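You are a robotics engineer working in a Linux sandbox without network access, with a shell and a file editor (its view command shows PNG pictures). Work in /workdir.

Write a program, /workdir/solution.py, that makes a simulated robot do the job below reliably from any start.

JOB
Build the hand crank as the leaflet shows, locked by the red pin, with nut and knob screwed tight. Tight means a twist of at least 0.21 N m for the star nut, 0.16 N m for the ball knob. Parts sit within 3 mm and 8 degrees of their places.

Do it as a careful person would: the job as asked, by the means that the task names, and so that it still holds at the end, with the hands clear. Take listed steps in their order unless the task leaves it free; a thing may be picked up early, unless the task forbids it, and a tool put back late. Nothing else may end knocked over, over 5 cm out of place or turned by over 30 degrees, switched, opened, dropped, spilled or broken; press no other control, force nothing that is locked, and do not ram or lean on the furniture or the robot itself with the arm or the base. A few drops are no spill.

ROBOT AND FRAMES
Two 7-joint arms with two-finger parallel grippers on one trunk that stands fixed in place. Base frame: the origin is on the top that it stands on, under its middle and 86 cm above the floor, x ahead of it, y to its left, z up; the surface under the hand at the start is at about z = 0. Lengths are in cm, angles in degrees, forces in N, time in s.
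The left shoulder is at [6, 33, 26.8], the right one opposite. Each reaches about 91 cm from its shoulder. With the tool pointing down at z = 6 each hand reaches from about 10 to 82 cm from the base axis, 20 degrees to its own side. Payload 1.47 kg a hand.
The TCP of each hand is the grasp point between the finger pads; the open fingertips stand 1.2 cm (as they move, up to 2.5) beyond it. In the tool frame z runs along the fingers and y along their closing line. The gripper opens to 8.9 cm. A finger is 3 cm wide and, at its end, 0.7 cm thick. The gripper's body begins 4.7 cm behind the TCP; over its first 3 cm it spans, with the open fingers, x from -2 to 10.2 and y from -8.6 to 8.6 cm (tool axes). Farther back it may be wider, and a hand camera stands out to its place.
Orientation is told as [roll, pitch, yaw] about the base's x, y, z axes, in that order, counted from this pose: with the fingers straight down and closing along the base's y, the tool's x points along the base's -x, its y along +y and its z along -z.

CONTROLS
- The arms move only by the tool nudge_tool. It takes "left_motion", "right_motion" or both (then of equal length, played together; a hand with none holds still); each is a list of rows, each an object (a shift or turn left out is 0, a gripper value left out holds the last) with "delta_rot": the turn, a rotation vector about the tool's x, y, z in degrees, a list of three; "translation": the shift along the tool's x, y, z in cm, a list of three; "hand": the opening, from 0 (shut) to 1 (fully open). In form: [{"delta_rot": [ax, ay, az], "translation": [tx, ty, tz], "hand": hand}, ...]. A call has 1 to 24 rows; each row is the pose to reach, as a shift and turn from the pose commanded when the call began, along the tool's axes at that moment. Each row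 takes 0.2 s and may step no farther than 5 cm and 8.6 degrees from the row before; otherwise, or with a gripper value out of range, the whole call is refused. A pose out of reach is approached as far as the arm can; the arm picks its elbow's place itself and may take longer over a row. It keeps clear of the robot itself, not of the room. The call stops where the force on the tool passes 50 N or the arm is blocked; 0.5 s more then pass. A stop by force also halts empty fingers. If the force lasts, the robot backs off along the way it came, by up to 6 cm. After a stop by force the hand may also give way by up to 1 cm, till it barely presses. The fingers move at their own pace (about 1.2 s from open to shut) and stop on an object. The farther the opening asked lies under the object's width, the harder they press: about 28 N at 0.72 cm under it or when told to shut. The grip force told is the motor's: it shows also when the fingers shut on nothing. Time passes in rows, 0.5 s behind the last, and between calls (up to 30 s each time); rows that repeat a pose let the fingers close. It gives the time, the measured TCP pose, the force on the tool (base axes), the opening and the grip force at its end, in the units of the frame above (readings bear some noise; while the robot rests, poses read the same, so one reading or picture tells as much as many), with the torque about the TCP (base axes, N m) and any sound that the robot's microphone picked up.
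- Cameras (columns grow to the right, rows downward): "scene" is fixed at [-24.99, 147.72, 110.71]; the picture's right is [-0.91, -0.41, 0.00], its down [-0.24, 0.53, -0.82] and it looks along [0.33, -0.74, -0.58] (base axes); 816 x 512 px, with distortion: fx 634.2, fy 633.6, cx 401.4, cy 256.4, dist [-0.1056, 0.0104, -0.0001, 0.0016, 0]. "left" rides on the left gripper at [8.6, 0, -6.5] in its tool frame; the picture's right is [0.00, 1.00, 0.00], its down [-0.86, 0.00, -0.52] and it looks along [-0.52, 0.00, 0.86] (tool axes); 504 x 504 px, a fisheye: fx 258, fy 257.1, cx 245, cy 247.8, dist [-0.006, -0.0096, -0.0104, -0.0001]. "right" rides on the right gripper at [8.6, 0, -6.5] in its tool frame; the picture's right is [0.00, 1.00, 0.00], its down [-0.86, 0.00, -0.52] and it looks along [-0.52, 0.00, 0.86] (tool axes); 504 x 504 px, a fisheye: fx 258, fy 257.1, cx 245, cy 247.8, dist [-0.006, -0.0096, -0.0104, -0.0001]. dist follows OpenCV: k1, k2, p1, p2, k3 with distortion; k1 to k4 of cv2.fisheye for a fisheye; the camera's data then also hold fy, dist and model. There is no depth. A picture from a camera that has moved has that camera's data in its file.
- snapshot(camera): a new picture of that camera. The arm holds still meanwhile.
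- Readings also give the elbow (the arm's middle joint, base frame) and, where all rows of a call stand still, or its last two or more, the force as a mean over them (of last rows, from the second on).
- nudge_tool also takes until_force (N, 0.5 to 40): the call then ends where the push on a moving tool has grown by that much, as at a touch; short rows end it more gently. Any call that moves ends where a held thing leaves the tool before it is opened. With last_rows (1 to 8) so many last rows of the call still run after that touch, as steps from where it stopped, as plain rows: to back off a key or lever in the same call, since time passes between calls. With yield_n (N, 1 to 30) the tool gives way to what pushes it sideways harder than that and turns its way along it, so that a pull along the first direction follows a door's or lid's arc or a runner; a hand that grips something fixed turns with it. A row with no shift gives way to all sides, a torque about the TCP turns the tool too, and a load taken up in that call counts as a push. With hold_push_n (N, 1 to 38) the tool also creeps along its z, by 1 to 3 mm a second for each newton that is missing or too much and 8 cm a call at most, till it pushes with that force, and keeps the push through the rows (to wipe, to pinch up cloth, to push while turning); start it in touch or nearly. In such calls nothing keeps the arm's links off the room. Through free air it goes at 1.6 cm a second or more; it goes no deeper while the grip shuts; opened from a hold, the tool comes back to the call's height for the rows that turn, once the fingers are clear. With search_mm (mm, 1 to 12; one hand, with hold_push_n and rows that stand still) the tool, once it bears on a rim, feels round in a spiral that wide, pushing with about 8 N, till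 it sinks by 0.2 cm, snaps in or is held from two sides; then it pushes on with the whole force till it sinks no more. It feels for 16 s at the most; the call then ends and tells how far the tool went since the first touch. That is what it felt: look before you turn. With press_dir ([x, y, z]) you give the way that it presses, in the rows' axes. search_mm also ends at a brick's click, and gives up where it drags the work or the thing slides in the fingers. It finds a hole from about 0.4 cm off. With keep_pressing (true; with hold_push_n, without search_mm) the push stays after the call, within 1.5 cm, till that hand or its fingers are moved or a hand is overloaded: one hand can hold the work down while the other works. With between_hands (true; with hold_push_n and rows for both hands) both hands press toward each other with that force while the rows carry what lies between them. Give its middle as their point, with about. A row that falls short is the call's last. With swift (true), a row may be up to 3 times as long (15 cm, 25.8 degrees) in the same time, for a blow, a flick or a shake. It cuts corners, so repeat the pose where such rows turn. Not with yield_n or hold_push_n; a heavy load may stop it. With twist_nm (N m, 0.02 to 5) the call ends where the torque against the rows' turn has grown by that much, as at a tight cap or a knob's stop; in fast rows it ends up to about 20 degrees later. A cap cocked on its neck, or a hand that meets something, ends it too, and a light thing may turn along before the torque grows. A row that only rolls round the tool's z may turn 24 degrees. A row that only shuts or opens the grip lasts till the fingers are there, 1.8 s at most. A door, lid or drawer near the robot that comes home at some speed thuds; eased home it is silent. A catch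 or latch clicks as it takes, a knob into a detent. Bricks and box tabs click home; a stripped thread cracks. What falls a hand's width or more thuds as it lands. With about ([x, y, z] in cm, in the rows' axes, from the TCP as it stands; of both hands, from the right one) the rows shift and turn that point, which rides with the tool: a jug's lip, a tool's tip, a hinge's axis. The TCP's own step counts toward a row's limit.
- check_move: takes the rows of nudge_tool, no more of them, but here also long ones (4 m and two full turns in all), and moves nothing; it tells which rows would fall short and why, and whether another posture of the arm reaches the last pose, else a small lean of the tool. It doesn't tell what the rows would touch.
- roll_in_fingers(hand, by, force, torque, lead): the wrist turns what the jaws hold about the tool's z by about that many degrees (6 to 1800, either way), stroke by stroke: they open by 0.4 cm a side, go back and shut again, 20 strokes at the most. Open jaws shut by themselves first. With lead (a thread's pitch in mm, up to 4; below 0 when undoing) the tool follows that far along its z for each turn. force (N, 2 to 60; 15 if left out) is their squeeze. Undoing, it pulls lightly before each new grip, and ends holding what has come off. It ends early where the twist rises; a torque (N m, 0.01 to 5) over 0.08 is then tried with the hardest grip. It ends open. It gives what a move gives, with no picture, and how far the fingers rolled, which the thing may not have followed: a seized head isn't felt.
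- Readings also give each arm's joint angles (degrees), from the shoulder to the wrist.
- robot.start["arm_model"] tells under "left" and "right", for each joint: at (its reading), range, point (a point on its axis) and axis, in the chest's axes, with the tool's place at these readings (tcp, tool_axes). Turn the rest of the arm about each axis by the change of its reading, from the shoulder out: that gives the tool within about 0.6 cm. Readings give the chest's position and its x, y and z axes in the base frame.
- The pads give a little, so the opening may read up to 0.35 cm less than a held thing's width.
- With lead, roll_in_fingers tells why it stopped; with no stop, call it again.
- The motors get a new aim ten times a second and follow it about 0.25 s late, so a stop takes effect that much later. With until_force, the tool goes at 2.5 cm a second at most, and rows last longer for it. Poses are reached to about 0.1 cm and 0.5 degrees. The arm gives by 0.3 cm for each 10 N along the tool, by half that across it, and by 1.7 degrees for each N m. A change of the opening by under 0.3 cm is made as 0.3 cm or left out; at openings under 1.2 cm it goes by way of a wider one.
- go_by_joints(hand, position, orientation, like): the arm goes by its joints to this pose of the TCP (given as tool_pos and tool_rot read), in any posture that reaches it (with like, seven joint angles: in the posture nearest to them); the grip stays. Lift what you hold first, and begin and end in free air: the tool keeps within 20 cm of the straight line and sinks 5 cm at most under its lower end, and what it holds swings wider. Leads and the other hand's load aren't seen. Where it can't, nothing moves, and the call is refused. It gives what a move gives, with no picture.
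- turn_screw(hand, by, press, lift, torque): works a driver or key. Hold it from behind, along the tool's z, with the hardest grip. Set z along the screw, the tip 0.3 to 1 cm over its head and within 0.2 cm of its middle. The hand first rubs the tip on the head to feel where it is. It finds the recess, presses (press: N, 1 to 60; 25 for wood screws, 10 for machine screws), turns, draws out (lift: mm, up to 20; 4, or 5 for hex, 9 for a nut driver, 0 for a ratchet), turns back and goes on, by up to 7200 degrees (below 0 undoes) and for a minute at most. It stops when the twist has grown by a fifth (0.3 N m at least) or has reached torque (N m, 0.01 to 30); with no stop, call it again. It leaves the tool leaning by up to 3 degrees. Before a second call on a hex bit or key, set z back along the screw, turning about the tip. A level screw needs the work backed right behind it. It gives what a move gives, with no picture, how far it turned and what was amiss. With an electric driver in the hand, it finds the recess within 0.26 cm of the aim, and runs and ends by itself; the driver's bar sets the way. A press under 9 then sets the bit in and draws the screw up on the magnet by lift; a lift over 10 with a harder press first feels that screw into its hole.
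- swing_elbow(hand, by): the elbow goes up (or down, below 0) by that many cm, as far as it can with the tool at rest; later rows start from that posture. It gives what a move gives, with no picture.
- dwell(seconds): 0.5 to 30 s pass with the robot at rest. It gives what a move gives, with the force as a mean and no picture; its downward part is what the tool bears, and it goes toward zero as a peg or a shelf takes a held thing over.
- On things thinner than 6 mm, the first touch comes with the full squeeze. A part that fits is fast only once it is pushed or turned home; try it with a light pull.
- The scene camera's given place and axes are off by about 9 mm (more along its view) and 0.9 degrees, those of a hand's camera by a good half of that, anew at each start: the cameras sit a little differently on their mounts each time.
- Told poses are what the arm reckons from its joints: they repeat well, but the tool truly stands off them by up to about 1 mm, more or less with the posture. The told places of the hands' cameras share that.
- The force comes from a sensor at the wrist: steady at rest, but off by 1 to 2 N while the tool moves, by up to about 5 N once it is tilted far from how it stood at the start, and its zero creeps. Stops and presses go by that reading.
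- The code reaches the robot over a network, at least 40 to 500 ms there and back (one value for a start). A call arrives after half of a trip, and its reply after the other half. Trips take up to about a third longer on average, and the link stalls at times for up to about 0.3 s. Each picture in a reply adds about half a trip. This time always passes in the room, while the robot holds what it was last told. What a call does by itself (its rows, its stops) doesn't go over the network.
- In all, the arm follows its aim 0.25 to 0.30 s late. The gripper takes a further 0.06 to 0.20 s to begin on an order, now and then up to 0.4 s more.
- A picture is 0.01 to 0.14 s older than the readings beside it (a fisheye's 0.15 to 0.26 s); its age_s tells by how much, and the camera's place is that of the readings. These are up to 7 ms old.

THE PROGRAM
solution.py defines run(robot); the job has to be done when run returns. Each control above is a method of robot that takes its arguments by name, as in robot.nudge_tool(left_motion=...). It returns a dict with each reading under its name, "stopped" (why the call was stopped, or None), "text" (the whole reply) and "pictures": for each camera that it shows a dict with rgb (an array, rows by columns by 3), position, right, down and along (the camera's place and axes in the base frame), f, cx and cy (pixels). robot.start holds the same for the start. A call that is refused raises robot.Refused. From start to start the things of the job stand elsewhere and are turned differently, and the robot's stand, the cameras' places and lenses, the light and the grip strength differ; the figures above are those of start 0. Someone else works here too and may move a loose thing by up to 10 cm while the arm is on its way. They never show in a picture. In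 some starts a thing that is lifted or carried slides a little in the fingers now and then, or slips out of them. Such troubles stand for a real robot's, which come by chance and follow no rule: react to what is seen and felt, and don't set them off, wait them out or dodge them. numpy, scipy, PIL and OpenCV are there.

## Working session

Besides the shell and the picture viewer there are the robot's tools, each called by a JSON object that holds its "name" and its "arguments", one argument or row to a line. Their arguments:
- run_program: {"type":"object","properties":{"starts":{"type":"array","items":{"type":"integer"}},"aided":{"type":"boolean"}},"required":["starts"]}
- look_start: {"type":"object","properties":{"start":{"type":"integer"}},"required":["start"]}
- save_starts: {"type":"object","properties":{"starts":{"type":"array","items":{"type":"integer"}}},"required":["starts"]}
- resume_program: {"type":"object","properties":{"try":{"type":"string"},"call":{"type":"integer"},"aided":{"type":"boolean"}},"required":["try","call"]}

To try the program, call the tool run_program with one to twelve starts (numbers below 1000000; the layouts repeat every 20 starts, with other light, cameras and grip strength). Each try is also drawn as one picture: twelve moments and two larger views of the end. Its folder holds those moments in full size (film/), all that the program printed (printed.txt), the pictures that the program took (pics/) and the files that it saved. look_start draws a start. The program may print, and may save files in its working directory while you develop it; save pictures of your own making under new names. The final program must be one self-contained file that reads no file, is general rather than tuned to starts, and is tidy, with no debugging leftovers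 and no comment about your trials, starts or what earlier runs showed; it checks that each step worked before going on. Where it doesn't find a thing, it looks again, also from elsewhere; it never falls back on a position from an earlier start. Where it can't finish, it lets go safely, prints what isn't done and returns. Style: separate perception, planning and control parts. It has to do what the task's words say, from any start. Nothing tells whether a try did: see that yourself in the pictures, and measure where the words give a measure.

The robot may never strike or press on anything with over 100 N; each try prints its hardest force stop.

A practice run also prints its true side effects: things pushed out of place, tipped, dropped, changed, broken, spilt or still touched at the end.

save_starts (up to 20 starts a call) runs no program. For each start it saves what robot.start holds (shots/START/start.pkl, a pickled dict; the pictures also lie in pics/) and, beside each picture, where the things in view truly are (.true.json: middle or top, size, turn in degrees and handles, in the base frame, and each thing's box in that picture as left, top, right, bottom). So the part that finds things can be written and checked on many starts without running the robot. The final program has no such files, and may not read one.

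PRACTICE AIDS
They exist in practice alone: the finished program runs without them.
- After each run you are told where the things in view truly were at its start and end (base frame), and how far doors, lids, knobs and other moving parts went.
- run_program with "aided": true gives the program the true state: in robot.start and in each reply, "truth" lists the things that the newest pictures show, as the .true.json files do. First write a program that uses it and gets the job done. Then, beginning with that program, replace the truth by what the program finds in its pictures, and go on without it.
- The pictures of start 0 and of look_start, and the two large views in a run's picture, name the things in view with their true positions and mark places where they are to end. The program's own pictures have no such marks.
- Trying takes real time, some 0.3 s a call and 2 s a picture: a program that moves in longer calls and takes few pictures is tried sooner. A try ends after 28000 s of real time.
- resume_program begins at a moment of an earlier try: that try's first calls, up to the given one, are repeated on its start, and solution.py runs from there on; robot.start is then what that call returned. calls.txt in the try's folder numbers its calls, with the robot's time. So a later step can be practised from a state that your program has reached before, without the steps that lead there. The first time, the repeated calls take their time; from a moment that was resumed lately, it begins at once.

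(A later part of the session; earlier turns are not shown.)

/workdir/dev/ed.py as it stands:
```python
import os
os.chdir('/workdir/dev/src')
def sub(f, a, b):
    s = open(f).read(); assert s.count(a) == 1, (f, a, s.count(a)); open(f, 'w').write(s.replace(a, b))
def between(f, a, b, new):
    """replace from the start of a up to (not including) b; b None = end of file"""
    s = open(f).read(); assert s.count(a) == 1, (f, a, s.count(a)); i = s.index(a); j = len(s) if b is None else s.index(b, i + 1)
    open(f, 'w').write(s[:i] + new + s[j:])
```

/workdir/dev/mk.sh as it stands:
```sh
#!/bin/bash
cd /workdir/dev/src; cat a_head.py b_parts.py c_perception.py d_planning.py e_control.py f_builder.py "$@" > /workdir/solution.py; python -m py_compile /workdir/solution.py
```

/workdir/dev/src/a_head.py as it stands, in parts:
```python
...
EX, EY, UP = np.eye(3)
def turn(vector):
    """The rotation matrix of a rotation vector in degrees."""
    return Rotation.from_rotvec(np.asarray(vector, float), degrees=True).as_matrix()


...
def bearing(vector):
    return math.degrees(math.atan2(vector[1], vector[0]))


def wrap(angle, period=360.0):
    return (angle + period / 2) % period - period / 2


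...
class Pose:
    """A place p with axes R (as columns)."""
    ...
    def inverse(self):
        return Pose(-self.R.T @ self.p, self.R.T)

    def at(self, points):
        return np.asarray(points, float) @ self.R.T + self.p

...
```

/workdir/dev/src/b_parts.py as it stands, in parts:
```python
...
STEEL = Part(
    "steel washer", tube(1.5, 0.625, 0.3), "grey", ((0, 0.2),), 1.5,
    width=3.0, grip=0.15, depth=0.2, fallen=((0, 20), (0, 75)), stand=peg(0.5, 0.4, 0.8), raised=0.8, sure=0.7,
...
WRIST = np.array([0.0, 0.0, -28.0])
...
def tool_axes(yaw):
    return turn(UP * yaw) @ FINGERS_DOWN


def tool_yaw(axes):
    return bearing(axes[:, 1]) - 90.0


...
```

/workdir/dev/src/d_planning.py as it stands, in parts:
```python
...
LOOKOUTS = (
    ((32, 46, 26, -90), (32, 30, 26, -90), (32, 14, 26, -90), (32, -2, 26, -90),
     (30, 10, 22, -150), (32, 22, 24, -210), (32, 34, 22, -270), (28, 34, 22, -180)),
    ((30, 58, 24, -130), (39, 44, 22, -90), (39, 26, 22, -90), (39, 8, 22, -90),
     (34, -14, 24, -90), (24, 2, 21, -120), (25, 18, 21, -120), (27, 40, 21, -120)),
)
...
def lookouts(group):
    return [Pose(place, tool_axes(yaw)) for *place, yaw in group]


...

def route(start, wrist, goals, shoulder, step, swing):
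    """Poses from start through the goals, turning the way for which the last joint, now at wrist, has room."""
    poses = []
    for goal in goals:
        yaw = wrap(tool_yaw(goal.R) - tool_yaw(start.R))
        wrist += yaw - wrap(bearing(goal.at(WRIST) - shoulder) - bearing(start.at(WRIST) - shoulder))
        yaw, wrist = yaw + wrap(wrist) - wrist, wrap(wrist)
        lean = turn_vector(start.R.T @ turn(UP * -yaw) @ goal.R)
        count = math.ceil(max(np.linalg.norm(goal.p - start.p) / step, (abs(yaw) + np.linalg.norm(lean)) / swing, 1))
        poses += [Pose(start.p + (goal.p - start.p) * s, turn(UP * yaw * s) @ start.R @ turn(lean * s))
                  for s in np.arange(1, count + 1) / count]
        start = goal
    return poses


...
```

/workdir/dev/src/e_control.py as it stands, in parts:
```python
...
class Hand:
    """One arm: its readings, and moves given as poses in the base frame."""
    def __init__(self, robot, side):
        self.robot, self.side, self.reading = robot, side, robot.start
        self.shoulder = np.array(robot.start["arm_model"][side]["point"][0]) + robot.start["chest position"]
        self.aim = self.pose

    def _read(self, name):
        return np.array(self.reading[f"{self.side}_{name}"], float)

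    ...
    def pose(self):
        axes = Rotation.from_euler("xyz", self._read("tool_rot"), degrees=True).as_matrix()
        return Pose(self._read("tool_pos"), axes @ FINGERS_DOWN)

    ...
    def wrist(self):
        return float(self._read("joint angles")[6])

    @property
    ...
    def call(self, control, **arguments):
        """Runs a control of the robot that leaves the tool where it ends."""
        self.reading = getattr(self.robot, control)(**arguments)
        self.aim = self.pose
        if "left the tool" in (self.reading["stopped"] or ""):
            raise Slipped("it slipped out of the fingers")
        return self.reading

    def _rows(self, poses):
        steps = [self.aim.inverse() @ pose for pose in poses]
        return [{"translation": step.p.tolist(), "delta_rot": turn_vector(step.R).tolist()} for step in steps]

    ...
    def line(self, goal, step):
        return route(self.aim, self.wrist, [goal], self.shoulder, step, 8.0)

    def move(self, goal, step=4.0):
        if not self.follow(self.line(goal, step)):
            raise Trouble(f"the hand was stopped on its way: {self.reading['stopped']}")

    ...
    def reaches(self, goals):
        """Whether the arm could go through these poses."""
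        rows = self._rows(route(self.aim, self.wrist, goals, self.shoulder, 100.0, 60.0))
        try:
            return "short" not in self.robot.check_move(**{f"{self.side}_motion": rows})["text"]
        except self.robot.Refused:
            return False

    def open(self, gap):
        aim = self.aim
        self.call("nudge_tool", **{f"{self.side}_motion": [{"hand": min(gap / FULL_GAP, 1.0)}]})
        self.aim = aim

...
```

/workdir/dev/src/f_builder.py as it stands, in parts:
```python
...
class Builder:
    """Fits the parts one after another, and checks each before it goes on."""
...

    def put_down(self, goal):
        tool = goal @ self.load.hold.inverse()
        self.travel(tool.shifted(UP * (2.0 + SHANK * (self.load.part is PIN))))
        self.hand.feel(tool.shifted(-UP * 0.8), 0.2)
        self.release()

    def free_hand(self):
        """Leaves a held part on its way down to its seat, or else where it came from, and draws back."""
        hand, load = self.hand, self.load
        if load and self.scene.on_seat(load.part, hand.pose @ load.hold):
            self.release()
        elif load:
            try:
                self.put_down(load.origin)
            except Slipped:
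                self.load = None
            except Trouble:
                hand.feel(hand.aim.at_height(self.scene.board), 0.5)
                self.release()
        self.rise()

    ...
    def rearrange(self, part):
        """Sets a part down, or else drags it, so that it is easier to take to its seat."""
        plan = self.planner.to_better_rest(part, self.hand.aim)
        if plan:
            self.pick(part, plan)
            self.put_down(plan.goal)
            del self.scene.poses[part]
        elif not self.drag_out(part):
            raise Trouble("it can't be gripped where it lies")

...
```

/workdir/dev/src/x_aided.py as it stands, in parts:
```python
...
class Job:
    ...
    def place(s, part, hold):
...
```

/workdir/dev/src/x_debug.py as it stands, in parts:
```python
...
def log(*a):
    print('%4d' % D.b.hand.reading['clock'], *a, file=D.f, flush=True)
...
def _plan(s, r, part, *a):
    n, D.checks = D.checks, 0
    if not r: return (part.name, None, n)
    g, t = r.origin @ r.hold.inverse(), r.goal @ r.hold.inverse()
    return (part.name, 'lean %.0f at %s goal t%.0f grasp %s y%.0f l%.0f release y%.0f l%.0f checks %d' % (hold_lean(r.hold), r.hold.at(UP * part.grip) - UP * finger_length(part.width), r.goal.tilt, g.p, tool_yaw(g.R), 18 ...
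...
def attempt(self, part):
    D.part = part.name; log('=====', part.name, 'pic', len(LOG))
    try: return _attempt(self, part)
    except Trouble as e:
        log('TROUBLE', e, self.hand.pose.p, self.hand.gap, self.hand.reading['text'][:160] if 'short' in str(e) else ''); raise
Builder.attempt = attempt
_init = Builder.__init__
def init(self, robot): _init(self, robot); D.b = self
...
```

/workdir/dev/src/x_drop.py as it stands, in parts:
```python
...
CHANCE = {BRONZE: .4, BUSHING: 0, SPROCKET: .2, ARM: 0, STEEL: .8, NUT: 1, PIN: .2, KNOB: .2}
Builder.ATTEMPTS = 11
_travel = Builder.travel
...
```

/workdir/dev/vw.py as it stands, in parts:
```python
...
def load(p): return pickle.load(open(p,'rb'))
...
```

{"name": "run_program", "arguments": {
  "starts": [7],
  "aided": true
}}

```text
start 7: the program ran to its end; ended at 46 s after 34 calls; force stops 0; side effects: none; picture: runs/048_start7/film.png
truly, at the start (base frame, cm): bronze thrust washer middle [21.8, 38.0, 4.3], turned -90.0 degrees; brass bushing middle [25.3, 45.5, 5.2], turned -90.0 degrees; chain sprocket middle [33.3, 39.0, 5.1], turned -90.0 degrees; crank arm middle [36.8, 2.2, 4.5], turned -90.0 degrees; steel top washer middle [20.8, 30.0, 4.2], turned -90.0 degrees; lock pin middle [26.3, -3.5, 6.9], turned -90.0 degrees; star nut middle [21.3, 12.0, 4.1], turned -90.0 degrees; ball knob middle [23.3, 4.0, 5.3], turned -90.0 degrees; wing nut middle [53.4, 32.0, 38.1], turned 102.0 degrees; paint can lid middle [53.0, 60.0, 9.8], turned -90.0 degrees; bottom right sixteen-drawer parts cabinet drawer middle [56.3, 30.5, 38.9], slid to 0.0 (shut 0.0, open 12.5); crank leaflet middle [53.0, 18.0, 13.0], turned -90.0 degrees; blue paint can middle [53.0, 60.0, 4.9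], turned -90.0 degrees; crank mount middle [31.3, 21.0, 8.1], turned -90.0 degrees; plywood sample middle [25.0, 61.0, 0.6], turned 90.0 degrees; crank parts board middle [29.3, 21.0, 4.3], turned -90.0 degrees
truly, at the end (base frame, cm): bronze thrust washer middle [21.8, 38.0, 4.3], turned -90.0 degrees; brass bushing middle [25.3, 45.5, 5.2], turned -90.0 degrees; chain sprocket middle [33.3, 39.0, 5.1], turned -90.0 degrees; crank arm middle [36.8, 2.2, 4.5], turned -90.0 degrees; steel top washer middle [20.8, 30.0, 4.2], turned -90.0 degrees; lock pin middle [26.3, -3.5, 6.9], turned -90.0 degrees; star nut middle [21.3, 12.0, 4.1], turned -90.0 degrees; ball knob middle [23.3, 4.0, 5.3], turned -90.0 degrees; crank mount middle [31.3, 21.0, 8.1], turned -90.0 degrees; crank parts board middle [29.3, 21.0, 4.3], turned -90.0 degrees; crank leaflet middle [53.0, 18.0, 13.0], turned -90.0 degrees; corded drill middle [34.1, -50.1, 3.1], turned 180.0 degrees; drill trigger middle [32.1, -48.4, 2.3], slid to -0.0 (shut 0.0, open 0.8); drill chuck middle [45.6, -43.5, 3.1], turned to 0.0 degrees (shut 0.0, open 360.0); burred steel strip middle [36.0, -25.0, 0.3], turned 86.0 degrees; bottom right sixteen-drawer parts cabinet drawer middle [56.3, 30.5, 38.9], slid to 0.0 (shut 0.0, open 12.5)
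truly, parts that move: bottom right sixteen-drawer parts cabinet drawer slides from 0 (shut) to 125 (open) mm: 0 at the start, 0 to 0 on the way, 0 at the end; nail slides from 0 (shut) to 36 (open) mm: 0 at the start, 0 to 0 on the way, 0 at the end; drill chuck turns from 0 (shut) to 360 (open) degrees: 0 at the start, 0 to 0 on the way, 0 at the end; drill trigger slides from 0 (shut) to 8 (open) mm: -0 at the start, -0 to -0 on the way, -0 at the end
True every row is in reach [34.4  1.8 17.2] 60 [43.5, 46.3, 19.8, 70.7, -22.2, 125.3, 173.3] []
True every row is in reach [39.3  6.6 17.2] 60 [40.2, 43.0, 14.4, 75.5, -25.2, 121.1, 165.2] []
True every row is in reach [30.   9.9 17.2] 60 [35.4, 23.9, 30.5, 109.4, -30.3, 109.3, 166.7] []
True every row is in reach [34.4  1.8 17.2] 60 [43.4, 46.1, 19.7, 70.9, -21.9, 125.1, 173.4] []
True every row is in reach [39.3  6.6 17.1] 60 [40.4, 43.5, 14.3, 74.9, -25.3, 121.6, 165.2] []
True every row is in reach [30.  10.  17.2] 60 [35.2, 23.3, 30.7, 110.0, -30.4, 108.9, 166.6] []
```

```bash
cd /workdir/runs; grep -A2 "fell short" 046_start7/dbg.txt 046_start10/dbg.txt 046_start4/dbg.txt | grep -E "TROUBLE|tool_rot" | cut -c1-120; cd ../dev; ls; cat > /tmp/kin.txt <<'EOF'
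EOF
grep -l "arm_model" *.py
```

```text
046_start7/dbg.txt: 955 TROUBLE the arm fell short of a pose [34.38  1.75 17.17] 4.76 clock: 955.5
046_start7/dbg.txt-left_tool_rot: [0.0, 33.2, -70.3]
046_start7/dbg.txt:1040 TROUBLE the arm fell short of a pose [34.23  2.16 17.44] 4.76 clock: 1040.2
046_start7/dbg.txt-left_tool_rot: [0.0, 34.1, -69.7]
046_start10/dbg.txt:1163 TROUBLE the arm fell short of a pose [26.63 19.24 18.15] 3.13 clock: 1163.0
046_start10/dbg.txt-left_tool_rot: [-23.7, 32.1, 72.9]
046_start10/dbg.txt:1384 TROUBLE the arm fell short of a pose [39.3   6.65 17.13] 4.75 clock: 1384.6
046_start10/dbg.txt-left_tool_rot: [0.7, 41.9, -69.6]
046_start10/dbg.txt:1468 TROUBLE the arm fell short of a pose [39.33  6.96 17.15] 4.68 clock: 1468.4
046_start10/dbg.txt-left_tool_rot: [0.8, 42.6, -69.5]
046_start4/dbg.txt: 755 TROUBLE the arm fell short of a pose [26.13 13.97 18.33] 3.13 clock: 755.7
046_start4/dbg.txt-left_tool_rot: [28.4, -22.5, -102.7]
046_start4/dbg.txt: 902 TROUBLE the arm fell short of a pose [26.18 13.86 18.29] 3.13 clock: 902.6
046_start4/dbg.txt-left_tool_rot: [28.1, -22.4, -102.7]
046_start4/dbg.txt:1371 TROUBLE the arm fell short of a pose [39.14  1.93 17.15] 4.67 clock: 1371.0
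046_start4/dbg.txt-left_tool_rot: [0.5, 30.9, -72.2]
046_start4/dbg.txt:1457 TROUBLE the arm fell short of a pose [39.31  2.1  17.18] 4.76 clock: 1457.0
046_start4/dbg.txt-left_tool_rot: [0.4, 31.3, -71.7]
ba.py
c7.npy
cal_027_start7.pkl
cal_028_start0.pkl
cal_028_start2.pkl
cal_028_start3.pkl
cal_028_start9.pkl
e1.py
e2.py
e3.py
e4.py
e5.py
e6.py
e7.py
ed.py
lib0.py
lib1.py
meas.py
mk.sh
pl.py
rl.py
src
src_bak_044
t1.py
t10.py
t11.py
t12.py
t13.py
t14.py
t15.py
t16.py
t17.py
t2.py
t3.py
t4.py
t5.py
t6.py
t7.py
t8.py
t9.py
vw.py
```

```bash
cd /workdir/dev; cat > src/x_p2.py <<'EOF'
def run(robot):
    np.set_printoptions(precision=1, suppress=True, linewidth=170)
    h = Hand.__new__(Hand); h.robot, h.side, h.reading = robot, 'left', robot.start
    h.shoulder = np.array([6, 33, 26.8]); h.aim = h.pose
    def rest(r): return [l for l in r['text'].split('\n') if not l.startswith(('left_', 'right_', 'chest', 'clock'))]
    print(h.pose.p, h.reading['left_tool_rot'], h.reading['left_joint angles'], h.reading['left_elbow'], rest(h.reading))
    R = tool_axes(-70.3) @ turn(EY * 60)
    if R[2, 0] < 0: R = tool_axes(-70.3) @ turn(EY * -60)
    goal = Pose([34.35, 1.76, 17.17], R)
    print(h.reaches([goal]), len(h.line(goal, 2.5)))
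    for k in range(2):
        rows = h._rows(h.line(goal, 2.5))[:20]
        print(len(rows), robot.check_move(left_motion=rows)['text'][:400])
        r = h.call('nudge_tool', left_motion=rows)
        print(h.pose.p, r['left_tool_rot'], r['left_joint angles'], r['left_elbow'], rest(r))
EOF
./mk.sh x_p2.py
```

```text
(no output)
```

{"name": "resume_program", "arguments": {
  "try": "046_start7",
  "call": 651,
  "aided": true
}}

```text
start 7: the program ran to its end; ended at 957 s after 5 calls; force stops 0; side effects: none; picture: runs/049_start7/film.png
truly, at the start (base frame, cm): bronze thrust washer middle [21.8, 38.0, 4.3], turned -90.0 degrees; brass bushing middle [25.3, 45.5, 5.2], turned -90.0 degrees; chain sprocket middle [33.3, 39.0, 5.1], turned -90.0 degrees; crank arm middle [36.8, 2.2, 4.5], turned -90.0 degrees; steel top washer middle [20.8, 30.0, 4.2], turned -90.0 degrees; lock pin middle [26.3, -3.5, 6.9], turned -90.0 degrees; star nut middle [21.3, 12.0, 4.1], turned -90.0 degrees; ball knob middle [23.3, 4.0, 5.3], turned -90.0 degrees; wing nut middle [53.4, 32.0, 38.1], turned 102.0 degrees; paint can lid middle [53.0, 60.0, 9.8], turned -90.0 degrees; bottom right sixteen-drawer parts cabinet drawer middle [56.3, 30.5, 38.9], slid to 0.0 (shut 0.0, open 12.5); crank leaflet middle [53.0, 18.0, 13.0], turned -90.0 degrees; blue paint can middle [53.0, 60.0, 4.9], turned -90.0 degrees; crank mount middle [31.3, 21.0, 8.1], turned -90.0 degrees; plywood sample middle [25.0, 61.0, 0.6], turned 90.0 degrees; crank parts board middle [29.3, 21.0, 4.3], turned -90.0 degrees
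truly, at the end (base frame, cm): bronze thrust washer middle [31.2, 26.0, 6.8], turned -75.0 degrees; brass bushing middle [31.2, 26.0, 8.9], turned -75.0 degrees; chain sprocket middle [31.2, 26.0, 8.9], turned -90.0 degrees; crank arm middle [31.2, 20.2, 9.9], turned -90.0 degrees; steel top washer middle [31.2, 26.0, 11.0], turned -105.0 degrees; lock pin middle [26.3, -3.5, 6.9], turned -90.0 degrees; star nut middle [33.9, 3.0, 4.1], turned 80.0 degrees; ball knob middle [23.3, 4.0, 5.3], turned -90.0 degrees; crank mount middle [31.3, 21.0, 8.1], turned -90.0 degrees; crank parts board middle [29.3, 21.0, 4.3], turned -90.0 degrees; crank leaflet middle [53.0, 18.0, 13.0], turned -90.0 degrees; nail middle [51.0, -25.0, 8.1], slid to 0.0 (shut 0.0, open 3.6); burred steel strip middle [36.0, -25.0, 0.3], turned 86.0 degrees; block with a started nail middle [51.0, -25.0, 3.2], turned 83.0 degrees; corded drill middle [34.1, -50.1, 3.1], turned 180.0 degrees; drill chuck middle [45.6, -43.5, 3.1], turned to 0.0 degrees (shut 0.0, open 360.0)
truly, parts that move: bottom right sixteen-drawer parts cabinet drawer slides from 0 (shut) to 125 (open) mm: 0 at the start, 0 to 0 on the way, 0 at the end; nail slides from 0 (shut) to 36 (open) mm: 0 at the start, 0 to 0 on the way, 0 at the end; drill chuck turns from 0 (shut) to 360 (open) degrees: 0 at the start, 0 to 0 on the way, 0 at the end
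[34.4  1.7 17.2] [-0.1, 0.3, -70.6] [148.3, -76.3, -71.9, 125.5, -68.0, 96.4, -153.4] [32.5, 43.5, 35.31] ["left joints allow a turn about the tool's z of: [20.0, -360.0]"]
False 8
8 left hand would fall short: row 5, 6, 7, 8 (row 5: joint 1 at its end (1 is at the shoulder); short by 0.2 cm and 4.0 degrees; another posture of the arm reaches the last pose)
[34.4  1.9 17.2] [0.1, 33.4, -69.6] [175.3, -67.4, -87.4, 94.6, -54.0, 121.6, -155.2] [33.29, 29.99, 38.3] ['left hand out of reach, approached as far as the arm can: row 5 (row 5: joint 1 at its end (1 is at the shoulder); short by 0.2 cm and 4.0 degrees)', "left joints allow a turn about the tool's z of: [20.0, -330.0]"]
4 left hand would fall short: row 1, 2, 3, 4 (row 1: joint 1 at its end (1 is at the shoulder); short by 0.1 cm and 6.0 degrees; another posture of the arm reaches the last pose)
[34.5  2.  17.2] [0.1, 33.4, -69.6] [175.1, -60.6, -92.8, 95.4, -49.5, 116.5, -159.0] [32.0, 29.99, 40.99] ['left hand out of reach, approached as far as the arm can: row 1 (row 1: joint 1 at its end (1 is at the shoulder); short by 0.1 cm and 6.0 degrees)', "left joints allow a turn about the tool's z of: [20.0, -330.0]"]
```

```bash
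cd /workdir/dev; python - <<'EOF'
from ed import *
sub('d_planning.py','''def route(start, wrist, goals, shoulder, step, swing):''','''def wrist_turn(tool, shoulder):
    """The tool's yaw as counted from the arm's own heading; the last joint follows this."""
    return tool_yaw(tool.R) - bearing(tool.at(WRIST) - shoulder)


def route(start, wrist, goals, shoulder, step, swing):''')
sub('e_control.py','''        self.aim = self.pose

    def _read''','''        self.aim = self.pose
        self.wrist_zero = self._read("joint angles")[6] - wrist_turn(self.aim, self.shoulder)

    def _read''')
sub('e_control.py','''        return float(self._read("joint angles")[6])
''','''        """The angle of the last joint as it would be with the elbow in its usual place."""
        angle = self._read("joint angles")[6]
        return angle + wrap(self.wrist_zero + wrist_turn(self.aim, self.shoulder) - angle)
''')
sub('f_builder.py','''    def put_down(self, goal):
        tool = goal @ self.load.hold.inverse()
        self.travel''','''    def put_down(self, tool):
        self.travel''')
sub('f_builder.py','self.put_down(load.origin)','self.put_down(load.origin @ load.hold.inverse())')
sub('f_builder.py','self.put_down(plan.goal)','self.put_down(plan.goal @ plan.hold.inverse())')
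EOF
cat > src/x_p2.py <<'EOF'
def run(robot):
    np.set_printoptions(precision=1, suppress=True, linewidth=170)
    h = Hand.__new__(Hand); h.robot, h.side, h.reading = robot, 'left', robot.start
    h.shoulder = np.array([6, 33, 26.8]); h.aim = h.pose; h.wrist_zero = 163.6
    def show(): print(h.pose.p, round(tool_yaw(h.pose.R)), round(h.wrist), h.reading['left_joint angles'], h.reading['left_elbow'])
    show()
    for pose in lookouts(LOOKOUTS[0]) + [Pose([34.4, 1.7, 17.2], tool_axes(-70)), Pose([26.7, 11.4, 17.2], tool_axes(34)), Pose([34, 3, 17.2], tool_axes(-101))] + lookouts(LOOKOUTS[0])[:1]:
        try: h.move(pose)
        except Trouble as e: print(e)
        show()
EOF
./mk.sh x_p2.py; python - <<'EOF'
import pickle,glob,numpy as np,math
for d in sorted(glob.glob('/workdir/shots/*/start.pkl')):
    s=pickle.load(open(d,'rb'))
    for side,sy in (('left',33),('right',-33)):
        p=s[side+'_tool_pos']; print(side[0],np.round(p),round(s[side+'_tool_rot'][2]),round(s[side+'_joint angles'][6]-s[side+'_tool_rot'][2]+math.degrees(math.atan2(p[1]-sy,p[0]-6))),end='   ')
    print()
EOF
```

```text
l [37. 43. 38.] 0 163   r [39.  5. 35.] 0 -80   
l [29. 46. 30.] 0 171   r [39.  5. 35.] 0 -81   
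l [41. 47. 32.] 0 174   r [39.  6. 34.] 0 -81   
l [19. 71. 29.] 0 180   r [39.  4. 28.] 0 -83   
l [41. 50. 30.] 0 175   r [46.  0. 29.] 0 -99   
l [38. 53. 35.] 0 178   r [46.  1. 32.] 0 -98   
l [40. 41. 39.] 0 163   r [46.  1. 35.] 0 -98   
l [34. 47. 35.] 0 173   r [46.  1. 33.] 0 -99   
l [38. 51. 32.] 0 171   r [38.  8. 33.] 0 -77   
l [41. 45. 35.] 0 174   r [46.  8. 28.] 0 -87   
l [36. 40. 36.] 0 169   r [39.  4. 34.] 0 -84   
l [38. 52. 33.] 0 169   r [39.  2. 38.] 0 -87   
l [ 7. 73. 32.] 0 181   r [32.  4. 37.] 0 -71   
l [37. 50. 38.] 0 177   r [39.  6. 33.] 0 -80   
l [43. 48. 34.] 0 171   r [32.  5. 39.] 0 -68   
l [31. 46. 38.] 0 172   r [39.  3. 35.] 0 -85   
l [ 7. 73. 35.] 0 180   r [46.  3. 29.] 0 -96   
l [38. 52. 30.] 0 177   r [39.  7. 32.] 0 -78   
l [34. 52. 36.] 0 171   r [39.  2. 38.] 0 -86   
l [35. 46. 35.] 0 171   r [39.  7. 32.] 0 -78   
```

{"name": "resume_program", "arguments": {
  "try": "046_start7",
  "call": 651,
  "aided": true
}}

```text
start 7: the program ran to its end; ended at 1001 s after 16 calls; force stops 0; side effects: none; picture: runs/050_start7/film.png
truly, at the start (base frame, cm): bronze thrust washer middle [21.8, 38.0, 4.3], turned -90.0 degrees; brass bushing middle [25.3, 45.5, 5.2], turned -90.0 degrees; chain sprocket middle [33.3, 39.0, 5.1], turned -90.0 degrees; crank arm middle [36.8, 2.2, 4.5], turned -90.0 degrees; steel top washer middle [20.8, 30.0, 4.2], turned -90.0 degrees; lock pin middle [26.3, -3.5, 6.9], turned -90.0 degrees; star nut middle [21.3, 12.0, 4.1], turned -90.0 degrees; ball knob middle [23.3, 4.0, 5.3], turned -90.0 degrees; wing nut middle [53.4, 32.0, 38.1], turned 102.0 degrees; paint can lid middle [53.0, 60.0, 9.8], turned -90.0 degrees; bottom right sixteen-drawer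 parts cabinet drawer middle [56.3, 30.5, 38.9], slid to 0.0 (shut 0.0, open 12.5); crank leaflet middle [53.0, 18.0, 13.0], turned -90.0 degrees; blue paint can middle [53.0, 60.0, 4.9], turned -90.0 degrees; crank mount middle [31.3, 21.0, 8.1], turned -90.0 degrees; plywood sample middle [25.0, 61.0, 0.6], turned 90.0 degrees; crank parts board middle [29.3, 21.0, 4.3], turned -90.0 degrees
truly, at the end (base frame, cm): chain sprocket middle [31.2, 26.0, 8.9], turned -90.0 degrees; crank arm middle [31.2, 20.2, 9.9], turned -90.0 degrees; steel top washer middle [31.2, 26.0, 11.0], turned -105.0 degrees; lock pin middle [26.3, -3.5, 6.9], turned -90.0 degrees; star nut middle [33.9, 3.0, 4.1], turned 80.0 degrees; ball knob middle [23.3, 4.0, 5.3], turned -90.0 degrees; nail middle [51.0, -25.0, 8.1], slid to 0.0 (shut 0.0, open 3.6); plywood sample middle [25.0, 61.0, 0.6], turned 90.0 degrees; paint can lid middle [53.0, 60.0, 9.8], turned -90.0 degrees; burred steel strip middle [36.0, -25.0, 0.3], turned 86.0 degrees; bottom right sixteen-drawer parts cabinet drawer middle [56.3, 30.5, 38.9], slid to 0.0 (shut 0.0, open 12.5); block with a started nail middle [51.0, -25.0, 3.2], turned 83.0 degrees; crank mount middle [31.3, 21.0, 8.1], turned -90.0 degrees; blue paint can middle [53.0, 60.0, 4.9], turned -90.0 degrees; corded drill middle [34.1, -50.1, 3.1], turned 180.0 degrees; drill chuck middle [45.6, -43.5, 3.1], turned to 0.0 degrees (shut 0.0, open 360.0)
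truly, parts that move: bottom right sixteen-drawer parts cabinet drawer slides from 0 (shut) to 125 (open) mm: 0 at the start, 0 to 0 on the way, 0 at the end; nail slides from 0 (shut) to 36 (open) mm: 0 at the start, 0 to 0 on the way, 0 at the end; drill chuck turns from 0 (shut) to 360 (open) degrees: 0 at the start, 0 to 0 on the way, 0 at the end; drill trigger slides from 0 (shut) to 8 (open) mm: -0 at the start, -0 to -0 on the way, -0 at the end
[34.4  1.7 17.2] -71 -219 [148.3, -76.3, -71.9, 125.5, -68.0, 96.4, -153.4] [32.5, 43.5, 35.31]
[31.6 46.1 25.9] -90 47 [28.9, -54.0, -40.3, 142.9, -31.8, 84.0, 96.2] [-11.1, 46.29, 47.3]
[31.8 30.  25.9] -90 80 [37.9, -49.6, -23.1, 148.2, -18.0, 79.2, 116.1] [-7.89, 46.4, 49.52]
[31.9 14.2 26. ] -90 110 [48.8, -31.8, -10.5, 140.4, -6.1, 70.6, 132.2] [-0.57, 42.01, 54.39]
[32.  -1.9 26.1] -90 127 [53.1, -7.9, 0.4, 120.2, -0.3, 67.5, 143.9] [6.69, 32.0, 56.51]
[29.9 10.  21.9] -150 57 [57.7, -27.8, -12.4, 144.2, -6.6, 62.6, 80.0] [2.11, 41.3, 55.11]
[31.9 22.1 23.9] -210 -23 [62.1, -47.0, -31.2, 148.0, -23.0, 75.3, 15.6] [-0.2, 50.49, 50.09]
[31.8 34.  21.9] -270 -109 [62.8, -71.0, -46.4, 151.0, -43.0, 91.3, -47.7] [-2.82, 58.29, 39.7]
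[27.8 34.  21.9] -180 -19 [36.8, -64.1, -29.7, 158.4, -26.8, 82.8, 26.5] [-11.9, 49.7, 43.69]
[34.4  1.7 17.2] -70 141 [35.9, -5.1, 11.8, 132.3, 1.2, 52.6, 157.1] [7.4, 30.7, 56.4]
[26.6 11.4 17.1] 34 -116 [67.8, -33.0, -20.7, 155.0, -13.5, 56.6, -88.2] [3.19, 44.71, 54.0]
[33.9  3.  17.2] -101 110 [34.5, -7.7, 12.4, 135.0, 1.6, 52.3, 125.3] [6.29, 31.42, 56.52]
[31.6 46.1 25.9] -90 47 [11.4, -45.1, -29.7, 144.2, -20.9, 77.3, 84.4] [-10.7, 39.01, 50.69]
```

```bash
cd /workdir/runs; sed -n '/DROPPED sprocket/,/===== star nut/p' 046_start9/dbg.txt | grep -v -E "track_mount|track_arm|in_hand|None 0" | cut -c1-175 | sed 's/steel washer/SW/' | grep -v -E "^ *[0-9]+ (push|=====)" | head -60; echo; sed -n '/DROPPED star/,/TROUBLE it is not/p' 046_start3/dbg.txt | grep -v -E "track_mount|track_arm|None 0" | cut -c1-175
```

```text
 241 DROPPED sprocket lift f 0.79 ([33.3, 44.8, 5.4], 13, -103.0) mount [31.38 30.96  3.34]
 241 TROUBLE dropped [33.36 43.99 19.16] 0.0 
 254 inspect sprocket False 0.31/0.31 False 
 283 _find sprocket 2 0.60 [33.4  44.71  5.65] t0.0 y47.7 TRUE d[ 0.1  -0.09  0.25] t13 y-103.0 (6s)
 283 _find sprocket 3 0.60 [33.39 44.7   5.65] t0.0 y47.7 TRUE d[ 0.09 -0.1   0.25] t13 y-103.0 (31s)
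 283 transfer sprocket lean 0 at [-0.   0.  -0.7] goal t0 grasp [33.39 44.7   8.39] y-132 l0 release y-90 l0 checks 2 
 323 confirm sprocket True 0.48/0.48 [33.52 44.7   5.65] t0.0 y46.7 TRUE d[ 0.22 -0.1   0.25] t13 y-103.0 
 334 TROUBLE the fingers missed it [33.51 44.62  8.38] 4.0 
 346 inspect sprocket False 0.25/0.31 False 
 377 _find sprocket 2 0.82 [33.37 44.09  5.17] t0.0 y81.1 TRUE d[ 0.07 -0.01  0.07] t0 y-99.0 (7s)
 377 _find sprocket 3 0.82 [33.37 44.09  5.17] t0.0 y81.1 TRUE d[ 0.07 -0.01  0.07] t0 y-99.0 (35s)
 377 transfer sprocket lean 0 at [ 0.   0.  -0.7] goal t0 grasp [33.37 44.09  7.92] y-9 l0 release y-90 l0 checks 2 
 423 confirm sprocket True 0.83/0.83 [33.4  44.09  5.17] t0.0 y81.0 TRUE d[ 0.1  -0.01  0.07] t0 y-99.0 
 436 confirm sprocket True 0.69/0.69 [33.37 44.07  5.17] t0.1 y80.6 TRUE d[ 0.07 -0.03  0.07] t0 y-99.0 
 447 check_hold [31.33 30.94 16.38] t0.3 y-0.3 TRUE d[ 0.03 -0.06  0.08] t0 y180.0 2.41 
 479 find_hole [-0.13  0.11  3.5 ] 
 480 lower True 3.43 [-0.1   0.08] [ 0.2  0.1 -1.6] 
 531 press -0.03 
 542 inspect sprocket True 0.66/0.66 (array([ 0.01, -0.01,  0.05]), '[31.3  31.01  8.94] t0.0 y-89.6 TRUE d[ 0.1  -0.09  0.14] t0 y-180.0') 
 542 transfer crank arm lean 0 at [ 0.    0.   -0.75] goal t0 grasp [36.88 12.94  5.82] y-90 l0 release y-90 l0 checks 2 
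 557 confirm crank arm True 0.94/0.94 [36.86  7.14  4.57] t0.0 y-90.0 TRUE d[ 0.06 -0.06  0.07] t0 y-90.0 
 567 confirm crank arm True 0.91/0.91 [36.87  7.1   4.57] t0.1 y-90.3 TRUE d[ 0.07 -0.1   0.07] t0 y-90.0 
 577 check_hold [31.45 25.21 15.79] t0.1 y-89.4 TRUE d[ 0.05 -0.09  0.09] t0 y-89.0 4.4 
 594 find_hole [ 0.02 -0.03  0.03] 
 595 lower True 0.03 [ 0.03 -0.  ] [-0.5 -0.6  0.9] 
 606 inspect crank arm True 0.87/0.87 (array([-0.02, -0.03,  0.09]), '[31.37 25.18  9.99] t3.4 y-89.6 TRUE d[ 0.07 -0.02  0.09] t3 y-90.0') 
 606 transfer SW lean 7 at [-0.    0.   -0.12] goal t0 grasp [21.01 35.2   6.59] y-120 l7 release y-90 l7 checks 2 
 619 confirm SW True 0.85/0.85 [20.87 34.94  4.26] t0.0 y-0.0 TRUE d[ 0.07 -0.06  0.06] t0 y-90.0 
 627 confirm SW True 0.86/0.86 [20.97 34.89  4.26] t0.0 y-0.0 TRUE d[ 0.07 -0.11  0.06] t0 y-90.0 
 632 DROPPED SW carry f 0.35 ([22.8, 34.3, 3.9], 18, -89.0) mount [31.32 31.01  3.34]
 632 TROUBLE dropped [29.2  32.09 17.27] 0.0 
 644 inspect SW False 0.00/0.47 False 
 674 _find SW 2 0.97 [22.83 34.22  3.99] t0.0 y0.0 TRUE d[ 0.03 -0.08  0.09] t18 y-89.0 
 674 _find SW 3 0.97 [22.83 34.22  3.99] t0.0 y0.0 TRUE d[ 0.03 -0.08  0.09] t18 y-89.0 (8s)
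 674 transfer SW lean 0 at [ 0.55 -0.   -0.2 ] goal t0 grasp [23.1  33.74  6.26] y-60 l0 release y-90 l0 checks 2 
 702 confirm SW False 0.48/0.48 [22.83 34.22  3.99] t0.0 y0.0 TRUE d[ 0.03 -0.08  0.09] t18 y-89.0 
 702 TROUBLE it is no longer where it was [23.08 33.72  7.43] 4.59 
 713 inspect SW False 0.13/0.55 False 
 741 _find SW 2 0.96 [22.85 34.22  4.  ] t0.0 y-0.0 TRUE d[ 0.05 -0.08  0.1 ] t18 y-89.0 
 741 _find SW 3 0.96 [22.85 34.22  4.  ] t0.0 y-0.0 TRUE d[ 0.05 -0.08  0.1 ] t18 y-89.0 (7s)
 741 drag SW (array([22.85, 33.78,  6.69]), -89.99999999999999, 10.00000000064989, array([4.24, 4.24, 0.  ])) 
 800 inspect SW False 0.07/0.52 False 
 831 _find SW 2 0.97 [23.2  34.42  4.02] t0.0 y-0.0 TRUE d[ 0.1  -0.08  0.22] t16 y-85.0 
 831 _find SW 3 0.97 [23.2  34.42  4.02] t0.0 y-0.0 TRUE d[ 0.1  -0.08  0.22] t16 y-85.0 (7s)
 831 transfer SW lean 0 at [ 0.   0.  -0.2] goal t0 grasp [23.2  34.42  6.28] y-45 l0 release y-90 l0 checks 3 
 859 confirm SW False 0.51/0.51 [23.2  34.42  4.02] t0.0 y-0.0 TRUE d[ 0.1  -0.08  0.22] t16 y-85.0 
 859 TROUBLE it is no longer where it was [23.24 34.48  7.53] 4.59 
 871 inspect SW False 0.07/0.50 False 
 900 _find SW 2 0.98 [23.18 34.4   3.98] t0.0 y0.0 TRUE d[ 0.08 -0.1   0.18] t16 y-85.0 
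 900 _find SW 3 0.98 [23.18 34.4   3.98] t0.0 y0.0 TRUE d[ 0.08 -0.1   0.18] t16 y-85.0 (8s)
 900 transfer SW lean 0 at [ 0.   0.  -0.2] goal t0 grasp [23.18 34.4   6.25] y-165 l0 release y-90 l0 checks 2 
 927 confirm SW True 0.64/0.64 [23.26 34.47  3.98] t0.0 y0.0 TRUE d[ 0.16 -0.03  0.18] t16 y-85.0 
 937 TROUBLE the fingers missed it [23.33 34.57  6.37] 4.59 
 950 inspect SW False 0.03/0.51 False 
 983 _find SW 2 1.00 [23.23 34.32  3.47] t0.0 y-0.0 TRUE d[ 0.03 -0.08  0.07] t0 y-89.0 
 983 _find SW 3 1.00 [23.23 34.32  3.47] t0.0 y-0.0 TRUE d[ 0.03 -0.08  0.07] t0 y-89.0 (7s)
 983 drag SW (array([23.24, 34.31,  6.05]), -119.99999999999999, 0.00011459665253710227, array([3. , 5.2, 0. ])) 
1044 inspect SW False 0.14/0.43 False 
1074 _find SW 2 1.00 [25.94 38.65  3.47] t0.0 y0.0 TRUE d[ 0.04 -0.05  0.07] t0 y-89.0 
1074 _find SW 3 1.00 [25.94 38.65  3.47] t0.0 y0.0 TRUE d[ 0.04 -0.05  0.07] t0 y-89.0 (7s)

 660 DROPPED star nut carry f 0.04 ([28.2, 14.9, 4.1], 0, -90.0) mount [36.25 26.06  3.33]
 660 TROUBLE dropped [30.52 17.99 17.48] 0.0 
 665 ===== star nut pic 46
 676 inspect star nut False 0.00/0.47 False 
 710 _find star nut 2 0.83 [28.24 14.95  4.11] t0.0 y29.9 TRUE d[0.04 0.05 0.01] t0 y-90.0 
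 710 _find star nut 3 0.88 [28.04 14.91  4.34] t18.9 y10.9 TRUE d[-0.16  0.01  0.24] t0 y-90.0 (14s)
 710 transfer star nut lean 0 at [-0.01  0.   -0.66] goal t0 grasp [28.7  15.04  6.33] y0 l19 release y-90 l0 checks 2 
 749 confirm star nut True 0.86/0.86 [28.1  14.93  4.32] t11.5 y30.2 TRUE d[-0.1   0.03  0.22] t0 y-90.0 
 761 confirm star nut False 0.48/0.48 [28.1  14.92  4.32] t11.6 y-0.2 TRUE d[-0.1   0.02  0.22] t0 y-90.0 
 761 in_hand 0.48 [0.06 0.05 0.09] [ 0.1 -2.2 -2.5] 
 778 in_hand 0.48 [ 0.09  0.04 -0.13] [-0.  -2.7 -1.4] 
 778 TROUBLE it is not seen in the fingers as it should be [36.27 26.1  17.47] 3.15 
```

```bash
cd /workdir/dev; sed -i 's/^Builder.ATTEMPTS = 11/Builder.ATTEMPTS = 14/' src/x_drop.py; python - <<'EOF'
from ed import *
sub('x_debug.py',"if not r: return (part.name, None, n)","if not r: return n and (part.name, None, n)")
sub('x_debug.py',"self.hand.reading['text'][:160] if 'short' in str(e) else ''","(self.hand.reading['left_tool_rot'], self.hand.reading['left_joint angles'], [l[:200] for l in self.hand.reading['text'].split('\\n') if 'reach' in l]) if 'short' in str(e) else ''")
sub('x_debug.py',"_init = Builder.__init__","""_call = Hand.call
def call(self, control, **a):
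    r = _call(self, control, **a)
    if r['stopped'] and not ({'until_force', 'torque'} & set(a)): log('STOP', r['stopped'][:80], [f.name for f in traceback.extract_stack()[-6:-1]])
    return r
Hand.call = call
_init = Builder.__init__""")
EOF
./mk.sh x_debug.py x_drop.py && echo ok
```

```text
ok
```

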